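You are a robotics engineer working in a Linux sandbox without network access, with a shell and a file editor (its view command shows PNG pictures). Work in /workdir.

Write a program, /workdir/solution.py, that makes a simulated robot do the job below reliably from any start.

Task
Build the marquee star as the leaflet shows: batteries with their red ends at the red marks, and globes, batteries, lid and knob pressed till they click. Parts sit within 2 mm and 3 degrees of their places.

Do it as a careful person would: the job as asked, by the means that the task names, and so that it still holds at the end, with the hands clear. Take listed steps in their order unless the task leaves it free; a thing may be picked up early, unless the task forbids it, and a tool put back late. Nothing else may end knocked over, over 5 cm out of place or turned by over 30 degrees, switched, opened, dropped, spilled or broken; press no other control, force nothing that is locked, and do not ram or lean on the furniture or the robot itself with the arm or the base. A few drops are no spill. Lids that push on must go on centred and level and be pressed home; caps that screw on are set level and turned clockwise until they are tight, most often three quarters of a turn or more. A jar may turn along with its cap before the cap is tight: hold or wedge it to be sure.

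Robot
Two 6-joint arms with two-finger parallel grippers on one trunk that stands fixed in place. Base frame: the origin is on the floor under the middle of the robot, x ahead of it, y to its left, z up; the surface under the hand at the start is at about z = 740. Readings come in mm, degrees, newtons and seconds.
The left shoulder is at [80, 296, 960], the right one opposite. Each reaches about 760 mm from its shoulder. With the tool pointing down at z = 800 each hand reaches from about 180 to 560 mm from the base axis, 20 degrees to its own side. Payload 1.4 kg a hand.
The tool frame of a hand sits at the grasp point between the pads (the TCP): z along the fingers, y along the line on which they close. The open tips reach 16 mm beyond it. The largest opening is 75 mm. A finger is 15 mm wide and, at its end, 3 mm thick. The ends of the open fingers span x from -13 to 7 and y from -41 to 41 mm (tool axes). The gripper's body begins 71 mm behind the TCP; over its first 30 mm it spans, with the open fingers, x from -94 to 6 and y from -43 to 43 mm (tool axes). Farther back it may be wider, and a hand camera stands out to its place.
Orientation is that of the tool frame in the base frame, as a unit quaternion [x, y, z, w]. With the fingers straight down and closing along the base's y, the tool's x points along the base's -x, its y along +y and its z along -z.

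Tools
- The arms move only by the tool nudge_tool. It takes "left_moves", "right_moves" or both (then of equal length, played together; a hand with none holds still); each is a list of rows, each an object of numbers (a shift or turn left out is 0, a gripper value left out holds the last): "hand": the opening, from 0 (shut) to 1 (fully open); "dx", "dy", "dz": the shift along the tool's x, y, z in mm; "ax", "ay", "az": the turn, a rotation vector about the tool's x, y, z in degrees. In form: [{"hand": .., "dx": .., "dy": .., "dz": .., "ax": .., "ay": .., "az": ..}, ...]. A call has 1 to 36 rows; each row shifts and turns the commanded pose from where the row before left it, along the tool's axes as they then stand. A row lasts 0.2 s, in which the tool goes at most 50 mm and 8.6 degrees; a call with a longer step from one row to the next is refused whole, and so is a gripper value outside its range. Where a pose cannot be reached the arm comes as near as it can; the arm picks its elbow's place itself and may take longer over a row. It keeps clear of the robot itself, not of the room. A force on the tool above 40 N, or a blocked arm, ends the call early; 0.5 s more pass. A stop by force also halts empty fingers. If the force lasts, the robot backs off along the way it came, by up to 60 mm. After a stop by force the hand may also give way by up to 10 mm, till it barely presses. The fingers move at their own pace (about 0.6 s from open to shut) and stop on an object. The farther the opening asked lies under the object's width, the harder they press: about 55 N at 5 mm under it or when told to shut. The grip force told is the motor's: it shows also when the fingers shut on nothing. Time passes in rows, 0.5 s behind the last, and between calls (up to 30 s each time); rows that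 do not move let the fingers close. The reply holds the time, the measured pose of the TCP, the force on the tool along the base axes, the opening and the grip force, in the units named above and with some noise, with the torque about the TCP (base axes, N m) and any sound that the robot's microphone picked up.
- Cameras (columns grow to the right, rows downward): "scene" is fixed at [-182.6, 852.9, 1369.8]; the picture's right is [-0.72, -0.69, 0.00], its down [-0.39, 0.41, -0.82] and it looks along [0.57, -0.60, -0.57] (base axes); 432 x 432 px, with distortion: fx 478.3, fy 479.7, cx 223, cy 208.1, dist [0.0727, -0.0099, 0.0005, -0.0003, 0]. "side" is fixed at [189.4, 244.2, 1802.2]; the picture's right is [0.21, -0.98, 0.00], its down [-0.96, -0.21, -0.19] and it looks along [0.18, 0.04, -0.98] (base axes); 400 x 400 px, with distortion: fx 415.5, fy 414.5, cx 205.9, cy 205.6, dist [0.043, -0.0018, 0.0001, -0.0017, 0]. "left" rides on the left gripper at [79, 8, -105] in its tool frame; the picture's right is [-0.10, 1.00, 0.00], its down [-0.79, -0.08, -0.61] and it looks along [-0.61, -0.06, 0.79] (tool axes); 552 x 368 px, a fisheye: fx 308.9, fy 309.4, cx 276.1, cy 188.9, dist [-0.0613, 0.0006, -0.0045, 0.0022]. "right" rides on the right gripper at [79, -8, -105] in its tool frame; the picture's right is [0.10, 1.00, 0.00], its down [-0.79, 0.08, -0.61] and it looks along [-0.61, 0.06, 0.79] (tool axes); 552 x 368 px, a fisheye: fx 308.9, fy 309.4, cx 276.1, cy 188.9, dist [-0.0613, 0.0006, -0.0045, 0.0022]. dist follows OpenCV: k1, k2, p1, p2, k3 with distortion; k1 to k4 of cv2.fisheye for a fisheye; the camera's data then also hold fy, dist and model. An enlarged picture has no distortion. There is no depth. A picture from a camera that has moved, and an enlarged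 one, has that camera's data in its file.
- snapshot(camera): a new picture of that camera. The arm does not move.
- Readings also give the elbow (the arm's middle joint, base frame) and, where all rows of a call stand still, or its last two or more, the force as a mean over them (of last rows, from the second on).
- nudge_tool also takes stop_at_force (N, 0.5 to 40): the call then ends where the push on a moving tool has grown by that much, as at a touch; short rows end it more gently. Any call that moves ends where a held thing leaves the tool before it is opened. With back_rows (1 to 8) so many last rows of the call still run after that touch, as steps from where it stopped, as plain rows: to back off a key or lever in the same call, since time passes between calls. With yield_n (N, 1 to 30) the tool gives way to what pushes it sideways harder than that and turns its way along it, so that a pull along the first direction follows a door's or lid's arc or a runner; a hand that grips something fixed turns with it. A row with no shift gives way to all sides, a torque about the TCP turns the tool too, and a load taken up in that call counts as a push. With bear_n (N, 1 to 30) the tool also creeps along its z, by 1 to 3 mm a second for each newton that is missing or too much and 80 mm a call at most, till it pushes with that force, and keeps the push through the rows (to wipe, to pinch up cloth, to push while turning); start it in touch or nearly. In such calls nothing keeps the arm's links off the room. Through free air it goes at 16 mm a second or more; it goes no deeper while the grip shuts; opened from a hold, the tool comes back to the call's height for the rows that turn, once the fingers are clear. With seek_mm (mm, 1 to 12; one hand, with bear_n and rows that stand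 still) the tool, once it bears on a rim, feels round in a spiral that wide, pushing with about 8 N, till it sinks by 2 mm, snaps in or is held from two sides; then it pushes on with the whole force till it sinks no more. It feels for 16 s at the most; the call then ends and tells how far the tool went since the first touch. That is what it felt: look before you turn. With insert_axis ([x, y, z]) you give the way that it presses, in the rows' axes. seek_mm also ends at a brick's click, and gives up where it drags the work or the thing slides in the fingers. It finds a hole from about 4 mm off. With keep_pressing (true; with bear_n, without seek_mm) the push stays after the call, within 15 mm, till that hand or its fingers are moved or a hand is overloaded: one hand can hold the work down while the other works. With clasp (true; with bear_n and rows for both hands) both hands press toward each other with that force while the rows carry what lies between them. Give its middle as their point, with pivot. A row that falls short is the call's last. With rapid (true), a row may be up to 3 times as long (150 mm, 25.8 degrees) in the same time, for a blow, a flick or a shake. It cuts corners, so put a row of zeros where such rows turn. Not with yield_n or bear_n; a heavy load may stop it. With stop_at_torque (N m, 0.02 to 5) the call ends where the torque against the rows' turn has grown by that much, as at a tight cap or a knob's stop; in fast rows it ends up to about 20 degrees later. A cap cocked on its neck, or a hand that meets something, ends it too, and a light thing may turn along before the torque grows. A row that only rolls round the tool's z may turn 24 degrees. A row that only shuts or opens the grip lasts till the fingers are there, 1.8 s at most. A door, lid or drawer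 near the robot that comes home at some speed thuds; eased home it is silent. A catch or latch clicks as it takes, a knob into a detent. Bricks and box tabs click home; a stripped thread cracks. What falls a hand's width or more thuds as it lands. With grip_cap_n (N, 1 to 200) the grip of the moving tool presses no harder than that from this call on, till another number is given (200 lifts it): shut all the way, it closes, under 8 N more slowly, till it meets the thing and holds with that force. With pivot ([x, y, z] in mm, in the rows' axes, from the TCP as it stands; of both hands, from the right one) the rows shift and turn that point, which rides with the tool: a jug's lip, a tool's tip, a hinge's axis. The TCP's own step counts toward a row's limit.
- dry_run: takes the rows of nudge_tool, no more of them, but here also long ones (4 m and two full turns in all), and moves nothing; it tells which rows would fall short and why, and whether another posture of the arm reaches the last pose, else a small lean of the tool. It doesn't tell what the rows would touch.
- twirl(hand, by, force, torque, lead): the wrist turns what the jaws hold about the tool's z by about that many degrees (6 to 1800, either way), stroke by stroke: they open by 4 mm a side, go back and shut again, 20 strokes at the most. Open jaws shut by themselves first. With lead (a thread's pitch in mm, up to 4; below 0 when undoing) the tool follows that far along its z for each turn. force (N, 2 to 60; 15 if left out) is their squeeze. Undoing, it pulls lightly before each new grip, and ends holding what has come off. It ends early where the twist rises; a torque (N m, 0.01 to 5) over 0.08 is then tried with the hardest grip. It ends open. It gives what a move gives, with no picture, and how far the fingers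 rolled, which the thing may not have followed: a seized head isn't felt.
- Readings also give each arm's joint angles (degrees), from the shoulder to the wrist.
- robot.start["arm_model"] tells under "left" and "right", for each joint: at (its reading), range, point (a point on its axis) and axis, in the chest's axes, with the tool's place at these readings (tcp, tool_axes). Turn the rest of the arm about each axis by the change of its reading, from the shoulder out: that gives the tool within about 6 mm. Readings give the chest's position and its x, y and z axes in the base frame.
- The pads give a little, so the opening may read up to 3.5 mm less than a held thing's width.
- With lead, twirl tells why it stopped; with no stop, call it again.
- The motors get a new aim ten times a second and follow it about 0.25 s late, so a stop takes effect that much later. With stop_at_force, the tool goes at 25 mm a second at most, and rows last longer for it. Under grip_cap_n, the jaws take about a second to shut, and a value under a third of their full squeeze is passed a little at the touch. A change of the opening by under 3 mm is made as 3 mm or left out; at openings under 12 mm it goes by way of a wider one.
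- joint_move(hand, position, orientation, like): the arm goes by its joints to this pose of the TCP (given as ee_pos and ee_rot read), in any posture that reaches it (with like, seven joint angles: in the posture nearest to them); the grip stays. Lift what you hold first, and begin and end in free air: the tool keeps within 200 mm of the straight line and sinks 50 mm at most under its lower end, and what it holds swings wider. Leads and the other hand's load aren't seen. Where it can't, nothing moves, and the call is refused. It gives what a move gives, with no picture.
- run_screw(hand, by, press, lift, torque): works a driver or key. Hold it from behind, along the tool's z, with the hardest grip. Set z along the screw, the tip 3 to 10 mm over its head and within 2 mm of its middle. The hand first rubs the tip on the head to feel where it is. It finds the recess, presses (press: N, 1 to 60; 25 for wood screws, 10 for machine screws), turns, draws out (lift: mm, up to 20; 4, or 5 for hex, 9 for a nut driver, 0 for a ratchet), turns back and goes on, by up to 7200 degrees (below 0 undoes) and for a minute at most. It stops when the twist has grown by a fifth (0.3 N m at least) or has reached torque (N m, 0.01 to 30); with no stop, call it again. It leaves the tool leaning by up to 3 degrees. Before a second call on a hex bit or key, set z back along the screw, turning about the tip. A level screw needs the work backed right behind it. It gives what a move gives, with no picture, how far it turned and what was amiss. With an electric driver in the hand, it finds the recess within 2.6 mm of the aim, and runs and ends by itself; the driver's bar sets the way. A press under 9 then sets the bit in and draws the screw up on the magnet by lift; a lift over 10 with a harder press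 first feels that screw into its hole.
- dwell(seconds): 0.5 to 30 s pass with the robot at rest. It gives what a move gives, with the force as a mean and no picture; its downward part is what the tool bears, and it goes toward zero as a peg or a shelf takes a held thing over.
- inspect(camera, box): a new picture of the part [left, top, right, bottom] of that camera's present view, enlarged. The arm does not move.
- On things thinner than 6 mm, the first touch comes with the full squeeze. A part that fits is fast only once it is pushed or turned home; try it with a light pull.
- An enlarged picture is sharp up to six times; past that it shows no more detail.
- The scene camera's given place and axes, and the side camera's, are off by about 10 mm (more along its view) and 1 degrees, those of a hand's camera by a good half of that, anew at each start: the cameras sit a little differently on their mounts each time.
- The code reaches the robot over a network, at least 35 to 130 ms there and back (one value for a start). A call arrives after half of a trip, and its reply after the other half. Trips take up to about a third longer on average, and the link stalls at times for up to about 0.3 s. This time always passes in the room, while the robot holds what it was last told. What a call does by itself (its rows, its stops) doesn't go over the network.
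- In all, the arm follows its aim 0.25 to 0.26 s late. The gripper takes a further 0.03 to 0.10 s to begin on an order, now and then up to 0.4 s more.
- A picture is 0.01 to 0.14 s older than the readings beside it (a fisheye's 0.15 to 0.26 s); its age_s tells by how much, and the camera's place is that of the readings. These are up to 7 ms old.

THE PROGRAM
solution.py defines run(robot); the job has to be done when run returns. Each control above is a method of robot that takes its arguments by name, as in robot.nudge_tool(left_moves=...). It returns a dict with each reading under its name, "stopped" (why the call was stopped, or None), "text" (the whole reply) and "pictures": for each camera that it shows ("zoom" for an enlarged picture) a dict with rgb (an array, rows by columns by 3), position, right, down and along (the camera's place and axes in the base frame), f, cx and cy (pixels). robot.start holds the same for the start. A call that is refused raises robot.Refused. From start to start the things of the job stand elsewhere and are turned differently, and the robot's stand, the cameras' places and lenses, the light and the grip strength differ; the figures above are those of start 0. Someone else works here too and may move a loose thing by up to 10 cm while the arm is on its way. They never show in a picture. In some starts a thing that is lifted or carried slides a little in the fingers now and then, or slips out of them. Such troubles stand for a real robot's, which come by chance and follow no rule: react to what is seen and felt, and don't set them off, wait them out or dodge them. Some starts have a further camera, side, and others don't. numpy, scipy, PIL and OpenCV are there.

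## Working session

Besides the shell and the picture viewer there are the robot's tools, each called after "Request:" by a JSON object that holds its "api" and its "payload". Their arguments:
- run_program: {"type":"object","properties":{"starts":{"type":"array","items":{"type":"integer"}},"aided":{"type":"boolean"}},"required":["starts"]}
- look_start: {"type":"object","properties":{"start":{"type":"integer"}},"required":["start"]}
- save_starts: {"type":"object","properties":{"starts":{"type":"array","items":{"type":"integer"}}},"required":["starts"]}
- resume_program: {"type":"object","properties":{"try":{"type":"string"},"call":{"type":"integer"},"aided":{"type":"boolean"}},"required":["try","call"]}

Start 0 reads:
time_s: 0.0
left_ee_pos: [307.7, 245.3, 956.8]
left_ee_rot: [0.001, 1.0, -0.004, 0.0]
left_wrist_force: [-1.7, -0.3, -0.4]
left_wrist_torque: [-0.01, -0.02, -0.01]
left_width: 74.9
left_grip_force: 0.1
left_joint angles: [10.4, 5.6, 0.0, 104.0, 70.3, 89.5, 10.3]
left_elbow: [105.1, 292.0, 1223.1]
right_ee_pos: [269.2, -48.6, 956.4]
right_ee_rot: [-0.002, 1.0, -0.001, 0.003]
right_wrist_force: [0.8, 0.0, 0.0]
right_wrist_torque: [0.0, 0.04, -0.01]
right_width: 74.9
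right_grip_force: 0.0
right_joint angles: [45.0, 18.6, 0.0, 88.1, 73.1, 90.3, 44.8]
right_elbow: [134.2, -226.2, 1210.1]
chest position: [-0.0, 0.0, 960.0]
chest axes: [[1.0, 0.0, 0.0], [0.0, 1.0, 0.0], [0.0, 0.0, 1.0]]
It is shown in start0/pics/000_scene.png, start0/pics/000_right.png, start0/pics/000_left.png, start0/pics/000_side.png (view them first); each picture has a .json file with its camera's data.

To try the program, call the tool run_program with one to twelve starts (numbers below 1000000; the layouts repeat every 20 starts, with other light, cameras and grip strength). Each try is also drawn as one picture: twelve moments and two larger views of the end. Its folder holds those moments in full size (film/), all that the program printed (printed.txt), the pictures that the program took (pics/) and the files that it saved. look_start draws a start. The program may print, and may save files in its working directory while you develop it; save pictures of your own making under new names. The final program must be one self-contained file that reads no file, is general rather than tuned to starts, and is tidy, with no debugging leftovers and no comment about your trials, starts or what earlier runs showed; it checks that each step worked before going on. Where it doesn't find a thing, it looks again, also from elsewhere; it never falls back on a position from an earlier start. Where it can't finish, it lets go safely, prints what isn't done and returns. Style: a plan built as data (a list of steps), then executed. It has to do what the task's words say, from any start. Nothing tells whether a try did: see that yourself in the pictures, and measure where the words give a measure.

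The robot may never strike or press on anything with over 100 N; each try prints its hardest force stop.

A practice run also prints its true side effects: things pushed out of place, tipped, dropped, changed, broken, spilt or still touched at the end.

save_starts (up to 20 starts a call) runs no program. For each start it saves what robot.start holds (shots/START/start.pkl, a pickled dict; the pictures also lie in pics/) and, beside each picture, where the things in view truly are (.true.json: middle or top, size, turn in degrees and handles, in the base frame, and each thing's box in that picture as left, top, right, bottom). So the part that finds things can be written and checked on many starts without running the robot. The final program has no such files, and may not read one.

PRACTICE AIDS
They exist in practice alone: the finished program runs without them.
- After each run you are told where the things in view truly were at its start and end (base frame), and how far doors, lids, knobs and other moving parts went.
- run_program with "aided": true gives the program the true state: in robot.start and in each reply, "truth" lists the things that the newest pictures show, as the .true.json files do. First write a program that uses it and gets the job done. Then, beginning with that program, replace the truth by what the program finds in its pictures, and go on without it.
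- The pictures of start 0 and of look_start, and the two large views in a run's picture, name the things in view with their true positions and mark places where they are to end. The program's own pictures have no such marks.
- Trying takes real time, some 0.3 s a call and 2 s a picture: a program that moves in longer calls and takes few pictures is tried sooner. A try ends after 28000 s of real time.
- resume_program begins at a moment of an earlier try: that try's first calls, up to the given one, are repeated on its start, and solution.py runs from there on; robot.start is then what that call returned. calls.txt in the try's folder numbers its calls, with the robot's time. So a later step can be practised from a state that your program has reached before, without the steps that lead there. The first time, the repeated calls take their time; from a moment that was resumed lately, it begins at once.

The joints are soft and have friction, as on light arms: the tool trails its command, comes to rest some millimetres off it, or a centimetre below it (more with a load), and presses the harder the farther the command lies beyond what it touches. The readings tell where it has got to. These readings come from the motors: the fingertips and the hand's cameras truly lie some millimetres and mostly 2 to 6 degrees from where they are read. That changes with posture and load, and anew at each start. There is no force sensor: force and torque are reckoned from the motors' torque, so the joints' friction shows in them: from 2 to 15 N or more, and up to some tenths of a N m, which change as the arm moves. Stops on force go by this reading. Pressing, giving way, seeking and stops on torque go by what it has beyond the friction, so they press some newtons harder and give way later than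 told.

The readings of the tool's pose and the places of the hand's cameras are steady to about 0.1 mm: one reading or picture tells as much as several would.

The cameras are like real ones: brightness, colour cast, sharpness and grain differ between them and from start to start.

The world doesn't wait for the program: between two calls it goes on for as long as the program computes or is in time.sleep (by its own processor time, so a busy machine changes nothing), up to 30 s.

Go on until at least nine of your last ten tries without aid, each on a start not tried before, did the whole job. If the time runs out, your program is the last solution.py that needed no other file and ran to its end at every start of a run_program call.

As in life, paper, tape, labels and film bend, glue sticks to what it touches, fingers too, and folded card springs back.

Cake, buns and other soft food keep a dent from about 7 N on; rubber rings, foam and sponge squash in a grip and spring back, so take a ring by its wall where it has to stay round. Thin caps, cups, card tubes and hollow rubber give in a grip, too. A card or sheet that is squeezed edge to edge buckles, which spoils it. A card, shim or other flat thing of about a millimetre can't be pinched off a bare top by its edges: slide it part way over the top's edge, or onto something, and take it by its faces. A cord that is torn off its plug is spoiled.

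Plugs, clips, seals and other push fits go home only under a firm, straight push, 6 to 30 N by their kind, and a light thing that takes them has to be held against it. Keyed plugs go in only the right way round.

```bash
cd /workdir; ls -laR . | head -50; cat start0/pics/*.json; nproc; free -g; python3 -c "import cv2, scipy, numpy; print(cv2.__version__, scipy.__version__, numpy.__version__)"; python3 --version; pip list 2>/dev/null
```

```text
.:
total 16
drwxr-xr-x  4 agent agent 4096 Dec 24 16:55 .
drwxr-xr-x 22 root  root  4096 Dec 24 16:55 ..
drwxr-xr-x  2 agent agent 4096 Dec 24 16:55 pics
drwxr-xr-x  3 agent agent 4096 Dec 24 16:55 start0

./pics:
total 8
drwxr-xr-x 2 agent agent 4096 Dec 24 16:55 .
drwxr-xr-x 4 agent agent 4096 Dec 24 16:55 ..

./start0:
total 12
drwxr-xr-x 3 agent agent 4096 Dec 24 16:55 .
drwxr-xr-x 4 agent agent 4096 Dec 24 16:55 ..
drwxr-xr-x 2 agent agent 4096 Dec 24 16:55 pics

./start0/pics:
total 1172
drwxr-xr-x 2 agent agent   4096 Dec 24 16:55 .
drwxr-xr-x 3 agent agent   4096 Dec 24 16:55 ..
-rw-r--r-- 1 agent agent    274 Jan  1  1970 000_left.json
-rw-r--r-- 1 agent agent 296099 Jan  1  1970 000_left.png
-rw-r--r-- 1 agent agent    272 Jan  1  1970 000_right.json
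-rw-r--r-- 1 agent agent 317721 Jan  1  1970 000_right.png
-rw-r--r-- 1 agent agent    276 Jan  1  1970 000_scene.json
-rw-r--r-- 1 agent agent 279620 Jan  1  1970 000_scene.png
-rw-r--r-- 1 agent agent    271 Jan  1  1970 000_side.json
-rw-r--r-- 1 agent agent 272162 Jan  1  1970 000_side.png
{"position": [228.9, 254.9, 1060.6], "right": [0.1009, 0.9948, -0.0073], "down": [0.7873, -0.0753, 0.612], "along": [0.6084, -0.0674, -0.7908], "f": 308.9, "cx": 276.1, "cy": 188.9, "fy": 309.4, "dist": [-0.0613, 0.0006, -0.0045, 0.0022], "model": "fisheye", "age_s": 0.217}{"position": [189.4, -56.7, 1061.2], "right": [-0.0989, 0.9951, -0.0012], "down": [0.7841, 0.0787, 0.6156], "along": [0.6127, 0.06, -0.7881], "f": 308.9, "cx": 276.1, "cy": 188.9, "fy": 309.4, "dist": [-0.0613, 0.0006, -0.0045, 0.0022], "model": "fisheye", "age_s": 0.231}{"position": [-182.6, 852.9, 1369.8], "right": [-0.7249, -0.6888, 0.0], "down": [-0.3905, 0.411, -0.8238], "along": [0.5674, -0.5972, -0.5669], "f": 478.3, "cx": 223.0, "cy": 208.1, "fy": 479.7, "dist": [0.0727, -0.0099, 0.0005, -0.0003, 0], "model": "radial", "age_s": 0.118}{"position": [189.4, 244.2, 1802.2], "right": [0.214, -0.9768, 0.0], "down": [-0.9592, -0.2102, -0.189], "along": [0.1847, 0.0405, -0.982], "f": 415.5, "cx": 205.9, "cy": 205.6, "fy": 414.5, "dist": [0.043, -0.0018, 0.0001, -0.0017, 0], "model": "radial", "age_s": 0.119}2
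               total        used        free      shared  buff/cache   available
Mem:               3           0           3           0           0           3
Swap:              0           0           0
4.12.0 1.16.1 2.3.5
Python 3.13.15
```

View /workdir/start0/pics/000_scene.png

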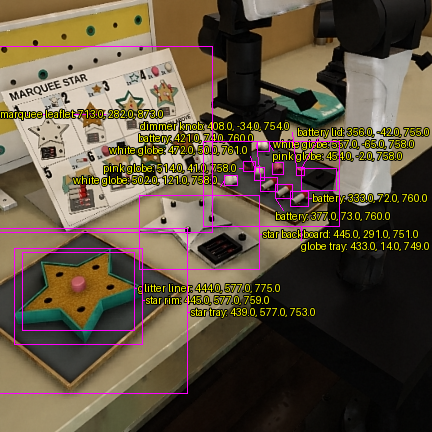

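View /workdir/start0/pics/000_right.png

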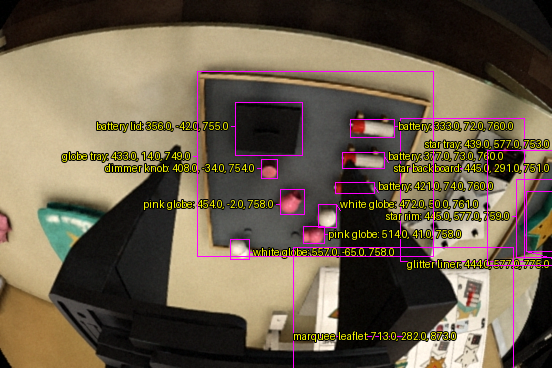

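View /workdir/start0/pics/000_left.png

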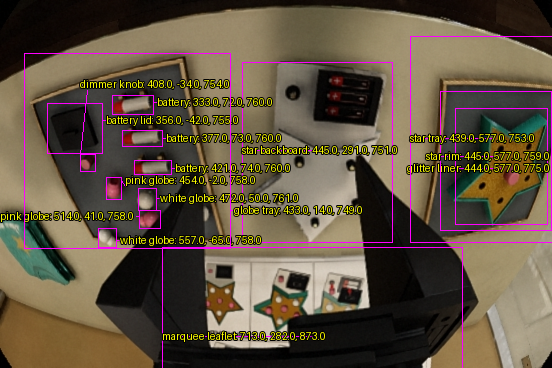

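View /workdir/start0/pics/000_side.png

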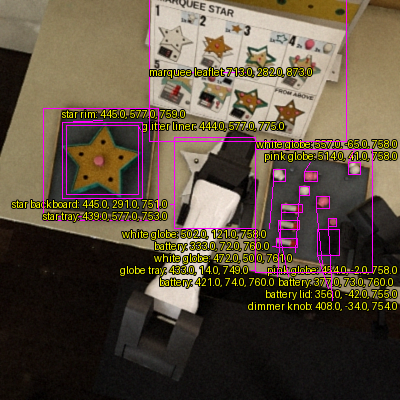

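Request:
{"api": "save_starts", "payload": {"starts": [0,1,2,3,4,5,6,7,8,9,10,11,12,13,14,15,16,17,18,19]}}

```text
shots/0: start.pkl, pics/000_scene.true.json, pics/000_right.true.json, pics/000_left.true.json, pics/000_side.true.json
shots/1: start.pkl, pics/000_scene.true.json, pics/000_right.true.json, pics/000_left.true.json, pics/000_side.true.json
shots/2: start.pkl, pics/000_scene.true.json, pics/000_right.true.json, pics/000_left.true.json, pics/000_side.true.json
shots/3: start.pkl, pics/000_scene.true.json, pics/000_right.true.json, pics/000_left.true.json, pics/000_side.true.json
shots/4: start.pkl, pics/000_scene.true.json, pics/000_right.true.json, pics/000_left.true.json, pics/000_side.true.json
shots/5: start.pkl, pics/000_scene.true.json, pics/000_right.true.json, pics/000_left.true.json, pics/000_side.true.json
shots/6: start.pkl, pics/000_scene.true.json, pics/000_right.true.json, pics/000_left.true.json, pics/000_side.true.json
shots/7: start.pkl, pics/000_scene.true.json, pics/000_right.true.json, pics/000_left.true.json, pics/000_side.true.json
shots/8: start.pkl, pics/000_scene.true.json, pics/000_right.true.json, pics/000_left.true.json, pics/000_side.true.json
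shots/9: start.pkl, pics/000_scene.true.json, pics/000_right.true.json, pics/000_left.true.json, pics/000_side.true.json
shots/10: start.pkl, pics/000_scene.true.json, pics/000_right.true.json, pics/000_left.true.json, pics/000_side.true.json
shots/11: start.pkl, pics/000_scene.true.json, pics/000_right.true.json, pics/000_left.true.json, pics/000_side.true.json
shots/12: start.pkl, pics/000_scene.true.json, pics/000_right.true.json, pics/000_left.true.json, pics/000_side.true.json
shots/13: start.pkl, pics/000_scene.true.json, pics/000_right.true.json, pics/000_left.true.json, pics/000_side.true.json
shots/14: start.pkl, pics/000_scene.true.json, pics/000_right.true.json, pics/000_left.true.json, pics/000_side.true.json
shots/15: start.pkl, pics/000_scene.true.json, pics/000_right.true.json, pics/000_left.true.json, pics/000_side.true.json
shots/16: start.pkl, pics/000_scene.true.json, pics/000_right.true.json, pics/000_left.true.json, pics/000_side.true.json
shots/17: start.pkl, pics/000_scene.true.json, pics/000_right.true.json, pics/000_left.true.json, pics/000_side.true.json
shots/18: start.pkl, pics/000_scene.true.json, pics/000_right.true.json, pics/000_left.true.json, pics/000_side.true.json
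shots/19: start.pkl, pics/000_scene.true.json, pics/000_right.true.json, pics/000_left.true.json, pics/000_side.true.json
```

```bash
cd /workdir; cat > solution.py <<'EOF'
import numpy as np
def run(robot):
    print({k:(v if k not in ('pictures',) else list(v)) for k,v in robot.start.items()})
    print(dir(robot))
    r=robot.inspect(camera='side',box=[140,0,350,140])
    print(r['text'])
    r=robot.inspect(camera='scene',box=[0,45,215,235])
    r=robot.inspect(camera='scene',box=[0,230,170,370])
    r=robot.inspect(camera='scene',box=[130,180,270,280])
    r=robot.inspect(camera='scene',box=[210,120,350,230])
    r=robot.inspect(camera='left',box=[230,50,400,250])
    r=robot.inspect(camera='right',box=[200,70,420,260])
    print({k:(v if k not in ('pictures',) else {a:{c:d for c,d in b.items() if c!='rgb'} for a,b in v.items()}) for k,v in r.items()})
EOF
```

```text
(no output)
```

Request:
{"api": "run_program", "payload": {"starts": [0], "aided": true}}

```text
start 0: the program ran to its end; ended at 1 s after 7 calls; force stops 0; side effects: none; picture: runs/002_start0/film.png
truly, at the start (base frame, mm): star backboard middle [445.0, 291.0, 751.0], turned -96.0 degrees; glitter liner middle [444.0, 577.0, 775.0], turned -83.0 degrees; star rim middle [445.0, 577.0, 759.0], turned -83.0 degrees; white globe middle [502.0, 121.0, 758.0], turned 145.0 degrees; pink globe middle [514.0, 41.0, 758.0], turned -167.0 degrees; white globe middle [557.0, -65.0, 758.0], turned -52.0 degrees; white globe middle [472.0, 50.0, 761.0], turned -89.0 degrees; pink globe middle [454.0, -2.0, 758.0], turned 62.0 degrees; battery middle [333.0, 72.0, 760.0], turned -89.0 degrees; battery middle [377.0, 73.0, 760.0], turned -89.0 degrees; battery middle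 [421.0, 74.0, 760.0], turned -89.0 degrees; battery lid middle [356.0, -42.0, 755.0], turned -89.0 degrees; dimmer knob middle [408.0, -34.0, 754.0], turned -69.0 degrees; globe tray middle [433.0, 14.0, 749.0], turned -89.0 degrees; star tray middle [439.0, 577.0, 753.0], turned -83.0 degrees; marquee leaflet middle [713.0, 282.0, 873.0], turned -92.0 degrees
truly, at the end (base frame, mm): star backboard middle [445.0, 291.0, 751.0], turned -96.0 degrees; glitter liner middle [444.0, 577.0, 775.0], turned -83.0 degrees; star rim middle [445.0, 577.0, 759.0], turned -83.0 degrees; white globe middle [502.0, 121.0, 758.0], turned 145.0 degrees; pink globe middle [514.0, 41.0, 758.0], turned -167.0 degrees; white globe middle [557.0, -65.0, 758.0], turned -52.0 degrees; white globe middle [472.0, 50.0, 761.0], turned -89.0 degrees; pink globe middle [454.0, -2.0, 758.0], turned 62.0 degrees; battery middle [333.0, 72.0, 760.0], turned -89.0 degrees; battery middle [377.0, 73.0, 760.0], turned -89.0 degrees; battery middle [421.0, 74.0, 760.0], turned -89.0 degrees; battery lid middle [356.0, -42.0, 755.0], turned -89.0 degrees; dimmer knob middle [408.0, -34.0, 754.0], turned -69.0 degrees; globe tray middle [433.0, 14.0, 749.0], turned -89.0 degrees; star tray middle [439.0, 577.0, 753.0], turned -83.0 degrees; marquee leaflet middle [713.0, 282.0, 873.0], turned -92.0 degrees
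tar backboard', 'centre': [445.0, 291.0, 751.0], 'size': [206.0, 268.0, 22.0], 'yaw': -96.0, 'tilt': 0, 'foot_top_z': [740.0, 762.0]}, {'name': 'glitter liner', 'centre': [444.0, 577.0, 775.0], 'size': [189.0, 180.0, 19.0], 'yaw': -83.0, 'tilt': 0, 'foot_top_z': [766.0, 785.0]}, {'name': 'star rim', 'centre': [445.0, 577.0, 759.0], 'size': [205.0, 195.0, 26.0], 'yaw': -83.0, 'tilt': 0, 'foot_top_z': [746.0, 772.0]}, {'name': 'white globe', 'centre': [502.0, 121.0, 758.0], 'size': [25.0, 24.0, 30.0], 'yaw': 145.0, 'tilt': 90, 'foot_top_z': [746.0, 770.0]}, {'name': 'pink globe', 'centre': [514.0, 41.0, 758.0], 'size': [25.0, 24.0, 30.0], 'yaw': -167.0, 'tilt': 90, 'foot_top_z': [746.0, 770.0]}, {'name': 'white globe', 'centre': [557.0, -65.0, 758.0], 'size': [25.0, 24.0, 30.0], 'yaw': -52.0, 'tilt': 95, 'foot_top_z': [745.0, 772.0]}, {'name': 'white globe', 'centre': [472.0, 50.0, 761.0], 'size': [25.0, 24.0, 30.0], 'yaw': -89.0, 'tilt': 0, 'foot_top_z': [746.0, 775.0]}, {'name': 'pink globe', 'centre': [454.0, -2.0, 758.0], 'size': [25.0, 24.0, 30.0], 'yaw': 62.0, 'tilt': 90, 'foot_top_z': [746.0, 770.0]}, {'name': 'battery', 'centre': [333.0, 72.0, 760.0], 'size': [50.0, 14.0, 14.0], 'yaw': -89.0, 'tilt': 9, 'foot_top_z': [752.0, 768.0]}, {'name': 'battery', 'centre': [377.0, 73.0, 760.0], 'size': [50.0, 14.0, 14.0], 'yaw': -89.0, 'tilt': 9, 'foot_top_z': [752.0, 768.0]}, {'name': 'battery', 'centre': [421.0, 74.0, 760.0], 'size': [50.0, 14.0, 14.0], 'yaw': -89.0, 'tilt': 9, 'foot_top_z': [752.0, 768.0]}, {'name': 'battery lid', 'centre': [356.0, -42.0, 755.0], 'size': [70.0, 57.0, 18.0], 'yaw': -89.0, 'tilt': 0, 'foot_top_z': [746.0, 764.0]}, {'name': 'dimmer knob', 'centre': [408.0, -34.0, 754.0], 'size': [18.0, 18.0, 16.0], 'yaw': -69.0, 'tilt': 0, 'foot_top_z': [746.0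, 762.0]}, {'name': 'globe tray', 'centre': [433.0, 14.0, 749.0], 'size': [260.0, 280.0, 18.0], 'yaw': -89.0, 'tilt': 0, 'foot_top_z': [740.0, 758.0]}, {'name': 'star tray', 'centre': [439.0, 577.0, 753.0], 'size': [260.0, 280.0, 26.0], 'yaw': -83.0, 'tilt': 0, 'foot_top_z': [740.0, 766.0]}, {'name': 'marquee leaflet', 'centre': [713.0, 282.0, 873.0], 'size': [420.0, 193.0, 265.0], 'yaw': -92.0, 'tilt': 0, 'foot_top_z': [740.0, 1005.0]}], 'pictures': {'zoom': {'position': array([ 189.5,  -56.8, 1061.2]), 'right': array([-0.0987,  0.9951, -0.0012]), 'down': array([0.7841, 0.0785, 0.6157]), 'along': array([ 0.6128,  0.0598, -0.788 ]), 'f': 674.8, 'cx': 181.3, 'cy': 341.3, 'age_s': 0.255}}}
```

```bash
cd /workdir; ls -R runs | head -50; head -c 9000 runs/002_start0/printed.txt; cat runs/002_start0/calls.txt; cat shots/0/pics/000_left.true.json; ls shots/*/pics | head -40
```

```text
runs:
002_start0

runs/002_start0:
calls.txt
film
film.png
pics
printed.txt
solution.py

runs/002_start0/film:
00_0s.png
01_0s.png
02_0s.png
03_0s.png
04_0s.png
05_0s.png
06_1s.png
07_1s.png
08_1s.png
09_1s.png
10_1s.png
11_1s.png

runs/002_start0/pics:
000_left.json
000_left.png
000_right.json
000_right.png
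000_scene.json
000_scene.png
000_side.json
000_side.png
001_zoom.json
001_zoom.png
002_zoom.json
002_zoom.png
003_zoom.json
003_zoom.png
004_zoom.json
004_zoom.png
005_zoom.json
005_zoom.png
006_zoom.json
006_zoom.png
007_zoom.json
007_zoom.png
{'stopped': None, 'text': 'time_s: 0.0\nleft_ee_pos: [307.7, 245.3, 956.8]\nleft_ee_rot: [0.001, 1.0, -0.004, 0.0]\nleft_wrist_force: [-1.7, -0.3, -0.4]\nleft_wrist_torque: [-0.01, -0.02, -0.01]\nleft_width: 74.9\nleft_grip_force: 0.1\nleft_joint angles: [10.4, 5.6, 0.0, 104.0, 70.3, 89.5, 10.3]\nleft_elbow: [105.1, 292.0, 1223.1]\nright_ee_pos: [269.2, -48.6, 956.4]\nright_ee_rot: [-0.002, 1.0, -0.001, 0.003]\nright_wrist_force: [0.8, 0.0, 0.0]\nright_wrist_torque: [0.0, 0.04, -0.01]\nright_width: 74.9\nright_grip_force: 0.0\nright_joint angles: [45.0, 18.6, 0.0, 88.1, 73.1, 90.3, 44.8]\nright_elbow: [134.2, -226.2, 1210.1]\nchest position: [-0.0, 0.0, 960.0]\nchest axes: [[1.0, 0.0, 0.0], [0.0, 1.0, 0.0], [0.0, 0.0, 1.0]]', 'time_s': 0.0, 'left_ee_pos': [307.7, 245.3, 956.8], 'left_ee_rot': [0.001, 1.0, -0.004, 0.0], 'left_wrist_force': [-1.7, -0.3, -0.4], 'left_wrist_torque': [-0.01, -0.02, -0.01], 'left_width': 74.9, 'left_grip_force': 0.1, 'left_joint angles': [10.4, 5.6, 0.0, 104.0, 70.3, 89.5, 10.3], 'left_elbow': [105.1, 292.0, 1223.1], 'right_ee_pos': [269.2, -48.6, 956.4], 'right_ee_rot': [-0.002, 1.0, -0.001, 0.003], 'right_wrist_force': [0.8, 0.0, 0.0], 'right_wrist_torque': [0.0, 0.04, -0.01], 'right_width': 74.9, 'right_grip_force': 0.0, 'right_joint angles': [45.0, 18.6, 0.0, 88.1, 73.1, 90.3, 44.8], 'right_elbow': [134.2, -226.2, 1210.1], 'chest position': [-0.0, 0.0, 960.0], 'chest axes': [[1.0, 0.0, 0.0], [0.0, 1.0, 0.0], [0.0, 0.0, 1.0]], 'truth': [{'name': 'star backboard', 'centre': [445.0, 291.0, 751.0], 'size':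 [206.0, 268.0, 22.0], 'yaw': -96.0, 'tilt': 0, 'foot_top_z': [740.0, 762.0]}, {'name': 'glitter liner', 'centre': [444.0, 577.0, 775.0], 'size': [189.0, 180.0, 19.0], 'yaw': -83.0, 'tilt': 0, 'foot_top_z': [766.0, 785.0]}, {'name': 'star rim', 'centre': [445.0, 577.0, 759.0], 'size': [205.0, 195.0, 26.0], 'yaw': -83.0, 'tilt': 0, 'foot_top_z': [746.0, 772.0]}, {'name': 'white globe', 'centre': [502.0, 121.0, 758.0], 'size': [25.0, 24.0, 30.0], 'yaw': 145.0, 'tilt': 90, 'foot_top_z': [746.0, 770.0]}, {'name': 'pink globe', 'centre': [514.0, 41.0, 758.0], 'size': [25.0, 24.0, 30.0], 'yaw': -167.0, 'tilt': 90, 'foot_top_z': [746.0, 770.0]}, {'name': 'white globe', 'centre': [557.0, -65.0, 758.0], 'size': [25.0, 24.0, 30.0], 'yaw': -52.0, 'tilt': 95, 'foot_top_z': [745.0, 772.0]}, {'name': 'white globe', 'centre': [472.0, 50.0, 761.0], 'size': [25.0, 24.0, 30.0], 'yaw': -89.0, 'tilt': 0, 'foot_top_z': [746.0, 775.0]}, {'name': 'pink globe', 'centre': [454.0, -2.0, 758.0], 'size': [25.0, 24.0, 30.0], 'yaw': 62.0, 'tilt': 90, 'foot_top_z': [746.0, 770.0]}, {'name': 'battery', 'centre': [333.0, 72.0, 760.0], 'size': [50.0, 14.0, 14.0], 'yaw': -89.0, 'tilt': 9, 'foot_top_z': [752.0, 768.0]}, {'name': 'battery', 'centre': [377.0, 73.0, 760.0], 'size': [50.0, 14.0, 14.0], 'yaw': -89.0, 'tilt': 9, 'foot_top_z': [752.0, 768.0]}, {'name': 'battery', 'centre': [421.0, 74.0, 760.0], 'size': [50.0, 14.0, 14.0], 'yaw': -89.0, 'tilt': 9, 'foot_top_z': [752.0, 768.0]}, {'name': 'battery lid', 'centre': [356.0, -42.0, 755.0], 'size': [70.0, 57.0, 18.0], 'yaw': -89.0, 'tilt': 0, 'foot_top_z': [746.0, 764.0]}, {'name': 'dimmer knob', 'centre': [408.0, -34.0, 754.0], 'size': [18.0, 18.0, 16.0], 'yaw': -69.0, 'tilt': 0, 'foot_top_z': [746.0, 762.0]}, {'name': 'globe tray', 'centre': [433.0, 14.0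, 749.0], 'size': [260.0, 280.0, 18.0], 'yaw': -89.0, 'tilt': 0, 'foot_top_z': [740.0, 758.0]}, {'name': 'star tray', 'centre': [439.0, 577.0, 753.0], 'size': [260.0, 280.0, 26.0], 'yaw': -83.0, 'tilt': 0, 'foot_top_z': [740.0, 766.0]}, {'name': 'marquee leaflet', 'centre': [713.0, 282.0, 873.0], 'size': [420.0, 193.0, 265.0], 'yaw': -92.0, 'tilt': 0, 'foot_top_z': [740.0, 1005.0]}], 'pictures': ['scene', 'right', 'left', 'side'], 'arm_model': {'left': {'at': [10.39, 5.59, 0.0, 104.04, 70.3, 89.55, 10.29], 'range': [[-148.0, 173.0], [-88.0, 118.0], [0.0, 0.0], [2.0, 175.0], [-88.0, 88.0], [2.0, 178.0], [-118.0, 118.0]], 'point': [[60.0, 300.0, -40.9], [79.7, 296.4, 0.0], [79.7, 296.4, 0.0], [105.0, 291.7, 262.7], [351.8, 246.5, 237.0], [390.7, 239.4, 163.0], [351.9, 246.2, 127.7]], 'axis': [[0.0, 0.0, -1.0], [0.1803, 0.9836, 0.0], [0.0, 0.0, 0.0], [0.1803, 0.9836, 0.0], [0.1803, 0.9836, 0.0], [0.9836, -0.1803, 0.0013], [0.0002, 0.008, 1.0]], 'slides': [False, False, False, False, False, False, False], 'tcp': [307.8, 245.2, -3.3], 'tool_axes': [[-1.0, 0.0017, 0.0002], [0.0017, 1.0, -0.008], [-0.0002, -0.008, -1.0]]}, 'right': {'at': [44.96, 18.63, 0.0, 88.11, 73.12, 90.29, 44.78], 'range': [[-148.0, 173.0], [-88.0, 118.0], [0.0, 0.0], [2.0, 175.0], [-88.0, 88.0], [2.0, 178.0], [-118.0, 118.0]], 'point': [[60.0, -300.0, -40.9], [74.1, -285.8, 0.0], [74.1, -285.8, 0.0], [133.8, -226.3, 250.2], [312.0, -48.2, 237.1], [340.1, -20.2, 163.2], [312.4, -48.2, 127.8]], 'axis': [[0.0, 0.0, 1.0], [-0.7067, 0.7076, 0.0], [0.0, 0.0, 0.0], [-0.7067, 0.7076, 0.0], [-0.7067, 0.7076, 0.0], [-0.7076, -0.7067, -0.0024], [0.0053, -0.0019, -1.0]], 'slides': [False, False, False, False, False, False, False], 'tcp': [269.1, -48.6, -3.5], 'tool_axes': [[-1.0, -0.0033, -0.0053], [-0.0033, 1.0, -0.0019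], [0.0053, -0.0019, -1.0]]}}}
['Refused', '__class__', '__delattr__', '__dict__', '__dir__', '__doc__', '__eq__', '__firstlineno__', '__format__', '__ge__', '__getattr__', '__getattribute__', '__getstate__', '__gt__', '__hash__', '__init__', '__init_subclass__', '__le__', '__lt__', '__module__', '__ne__', '__new__', '__reduce__', '__reduce_ex__', '__repr__', '__setattr__', '__sizeof__', '__static_attributes__', '__str__', '__subclasshook__', '__weakref__', '_answer', '_n', 'start']
1.91 times; it has an f, cx and cy of its own
{'stopped': None, 'text': '2.18 times; it has an f, cx and cy of its own', '2.18 times; it has an f, cx and cy of its own': '', 'truth': [{'name': 'star backboard', 'centre': [445.0, 291.0, 751.0], 'size': [206.0, 268.0, 22.0], 'yaw': -96.0, 'tilt': 0, 'foot_top_z': [740.0, 762.0]}, {'name': 'glitter liner', 'centre': [444.0, 577.0, 775.0], 'size': [189.0, 180.0, 19.0], 'yaw': -83.0, 'tilt': 0, 'foot_top_z': [766.0, 785.0]}, {'name': 'star rim', 'centre': [445.0, 577.0, 759.0], 'size': [205.0, 195.0, 26.0], 'yaw': -83.0, 'tilt': 0, 'foot_top_z': [746.0, 772.0]}, {'name': 'white globe', 'centre': [502.0, 121.0, 758.0], 'size': [25.0, 24.0, 30.0], 'yaw': 145.0, 'tilt': 90, 'foot_top_z': [746.0, 770.0]}, {'name': 'pink globe', 'centre': [514.0, 41.0, 758.0], 'size': [25.0, 24.0, 30.0], 'yaw': -167.0, 'tilt': 90, 'foot_top_z': [746.0, 770.0]}, {'name': 'white globe', 'centre': [557.0, -65.0, 758.0], 'size': [25.0, 24.0, 30.0], 'yaw': -52.0, 'tilt': 95, 'foot_top_z': [745.0, 772.0]}, {'name': 'white globe', 'centre': [472.0, 50.0, 761.0], 'size': [25.0, 24.0, 30.0], 'yaw': -89.0, 'tilt': 0, 'foot_top_z': [746.0, 775.0]}, {'name': 'pink globe', 'centre': [454.0, -2.0, 758.0], 'size': [25.0, 24.0, 30.0], 'yaw': 62.0, 'tilt': 90, 'foot_top_z': [746.0, 770.0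]}, {'name': 'battery', 'centre': [333.0, 72.0, 760.0], 'size': [50.0, 14.0, 14.0], 'yaw': -89.0, 'tilt': 9, 'foot_top_z': [752.0, 768.0]}, {'name': 'battery', 'centre': [377.0, 73.0, 760.0], 'size': [50.0, 14.0, 14.0], 'yaw': -89.0, 'tilt': 9, 'foot_top_z': [752.0, 768.0]}, {'name': 'battery', 'centre': [421.0, 74.0, 760.0], 'size': [50.0, 14.0, 14.0], 'yaw': -89.0, 'tilt': 9, 'foot_top_z': [752.0, 768.0]}, {'name': 'battery lid', 'centre': [356.0, -42.0, 755.0], 'size': [70.0, 57.0, 18.0], 'yaw': -89.0, 'tilt': 0, 'foot_top_z': [746.0, 764.0]}, {'name': 'dimmer knob', 'centre': [408.0, -34.0, 754.0], 'size': [18.0, 18.0, 16.0], 'yaw': -69.0, 'tilt': 0, 'foot_top_z': [746.0, 762.0]}, {'name': 'globe tray', 'centre': [433.0, 14.0, 749.0], 'size': [260.0, 280.0, 18.0], 'yaw': -89.0, 'tilt': 0, 'foot_top_z': [740.0, 758.0]}, {'name': 'star tray', 'centre': [439.0, 577.0, 753.0], 'size': [260.0, 280.0, 26.0], 'yaw': -83.0, 'tilt': 0, 'foot_top_z': [740.0, 766.0]}, {'name': 'marquee leaflet', 'centre': [713.0, 282.0, 873.0], 'size': [420.0, 193.0, 265.0], 'yaw': -92.0, 'tilt': 0, 'foot_top_z': [740.0, 1005.0]}], 'pictures': {'zoom': {'position': array([ 189.5,  -56.8, 1061.2]), 'right': array([-0.0987,  0.9951, -0.0012]), 'down': array([0.7841, 0.0785, 0.6157]), 'along': array([ 0.6128,  0.0598, -0.788 ]), 'f': 674.8, 'cx': 181.3, 'cy': 341.3, 'age_s': 0.255}}}
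1 0.1 s inspect
2 0.2 s inspect
3 0.2 s inspect
4 0.3 s inspect
5 0.4 s inspect
6 0.5 s inspect
7 0.6 s inspect
{"time_s": 0.0, "things": [{"name": "star backboard", "centre": [445.0, 291.0, 751.0], "size": [206.0, 268.0, 22.0], "yaw": -96.0, "tilt": 0, "foot_top_z": [740.0, 762.0], "box": [242, 62, 392, 242]}, {"name": "glitter liner", "centre": [444.0, 577.0, 775.0], "size": [189.0, 180.0, 19.0], "yaw": -83.0, "tilt": 0, "foot_top_z": [766.0, 785.0], "box": [455, 108, 547, 224]}, {"name": "star rim", "centre": [445.0, 577.0, 759.0], "size": [205.0, 195.0, 26.0], "yaw": -83.0, "tilt": 0, "foot_top_z": [746.0, 772.0], "box": [440, 91, 551, 230]}, {"name": "white globe", "centre": [502.0, 121.0, 758.0], "size": [25.0, 24.0, 30.0], "yaw": 145.0, "tilt": 90, "foot_top_z": [746.0, 770.0]}, {"name": "pink globe", "centre": [514.0, 41.0, 758.0], "size": [25.0, 24.0, 30.0], "yaw": -167.0, "tilt": 90, "foot_top_z": [746.0, 770.0], "box": [139, 210, 160, 228]}, {"name": "white globe", "centre": [557.0, -65.0, 758.0], "size": [25.0, 24.0, 30.0], "yaw": -52.0, "tilt": 95, "foot_top_z": [745.0, 772.0], "box": [98, 228, 116, 247]}, {"name": "white globe", "centre": [472.0, 50.0, 761.0], "size": [25.0, 24.0, 30.0], "yaw": -89.0, "tilt": 0, "foot_top_z": [746.0, 775.0], "box": [138, 188, 156, 210]}, {"name": "pink globe", "centre": [454.0, -2.0, 758.0], "size": [25.0, 24.0, 30.0], "yaw": 62.0, "tilt": 90, "foot_top_z": [746.0, 770.0], "box": [106, 177, 121, 199]}, {"name": "battery", "centre": [333.0, 72.0, 760.0], "size": [50.0, 14.0, 14.0], "yaw": -89.0, "tilt": 9, "foot_top_z": [752.0, 768.0], "box": [112, 95, 153, 114]}, {"name": "battery", "centre": [377.0, 73.0, 760.0], "size": [50.0, 14.0, 14.0], "yaw": -89.0, "tilt": 9, "foot_top_z": [752.0, 768.0], "box": [122, 130, 162, 146]},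 {"name": "battery", "centre": [421.0, 74.0, 760.0], "size": [50.0, 14.0, 14.0], "yaw": -89.0, "tilt": 9, "foot_top_z": [752.0, 768.0], "box": [134, 160, 171, 174]}, {"name": "battery lid", "centre": [356.0, -42.0, 755.0], "size": [70.0, 57.0, 18.0], "yaw": -89.0, "tilt": 0, "foot_top_z": [746.0, 764.0], "box": [47, 103, 102, 153]}, {"name": "dimmer knob", "centre": [408.0, -34.0, 754.0], "size": [18.0, 18.0, 16.0], "yaw": -69.0, "tilt": 0, "foot_top_z": [746.0, 762.0], "box": [80, 154, 95, 171]}, {"name": "globe tray", "centre": [433.0, 14.0, 749.0], "size": [260.0, 280.0, 18.0], "yaw": -89.0, "tilt": 0, "foot_top_z": [740.0, 758.0], "box": [24, 53, 230, 248]}, {"name": "star tray", "centre": [439.0, 577.0, 753.0], "size": [260.0, 280.0, 26.0], "yaw": -83.0, "tilt": 0, "foot_top_z": [740.0, 766.0], "box": [410, 36, 575, 242]}, {"name": "marquee leaflet", "centre": [713.0, 282.0, 873.0], "size": [420.0, 193.0, 265.0], "yaw": -92.0, "tilt": 0, "foot_top_z": [740.0, 1005.0], "box": [162, 247, 462, 423]}]}shots/0/pics:
000_left.json
000_left.png
000_left.true.json
000_right.json
000_right.png
000_right.true.json
000_scene.json
000_scene.png
000_scene.true.json
000_side.json
000_side.png
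000_side.true.json

shots/1/pics:
000_left.json
000_left.png
000_left.true.json
000_right.json
000_right.png
000_right.true.json
000_scene.json
000_scene.png
000_scene.true.json
000_side.json
000_side.png
000_side.true.json

shots/10/pics:
000_left.json
000_left.png
000_left.true.json
000_right.json
000_right.png
000_right.true.json
000_scene.json
000_scene.png
000_scene.true.json
000_side.json
000_side.png
```

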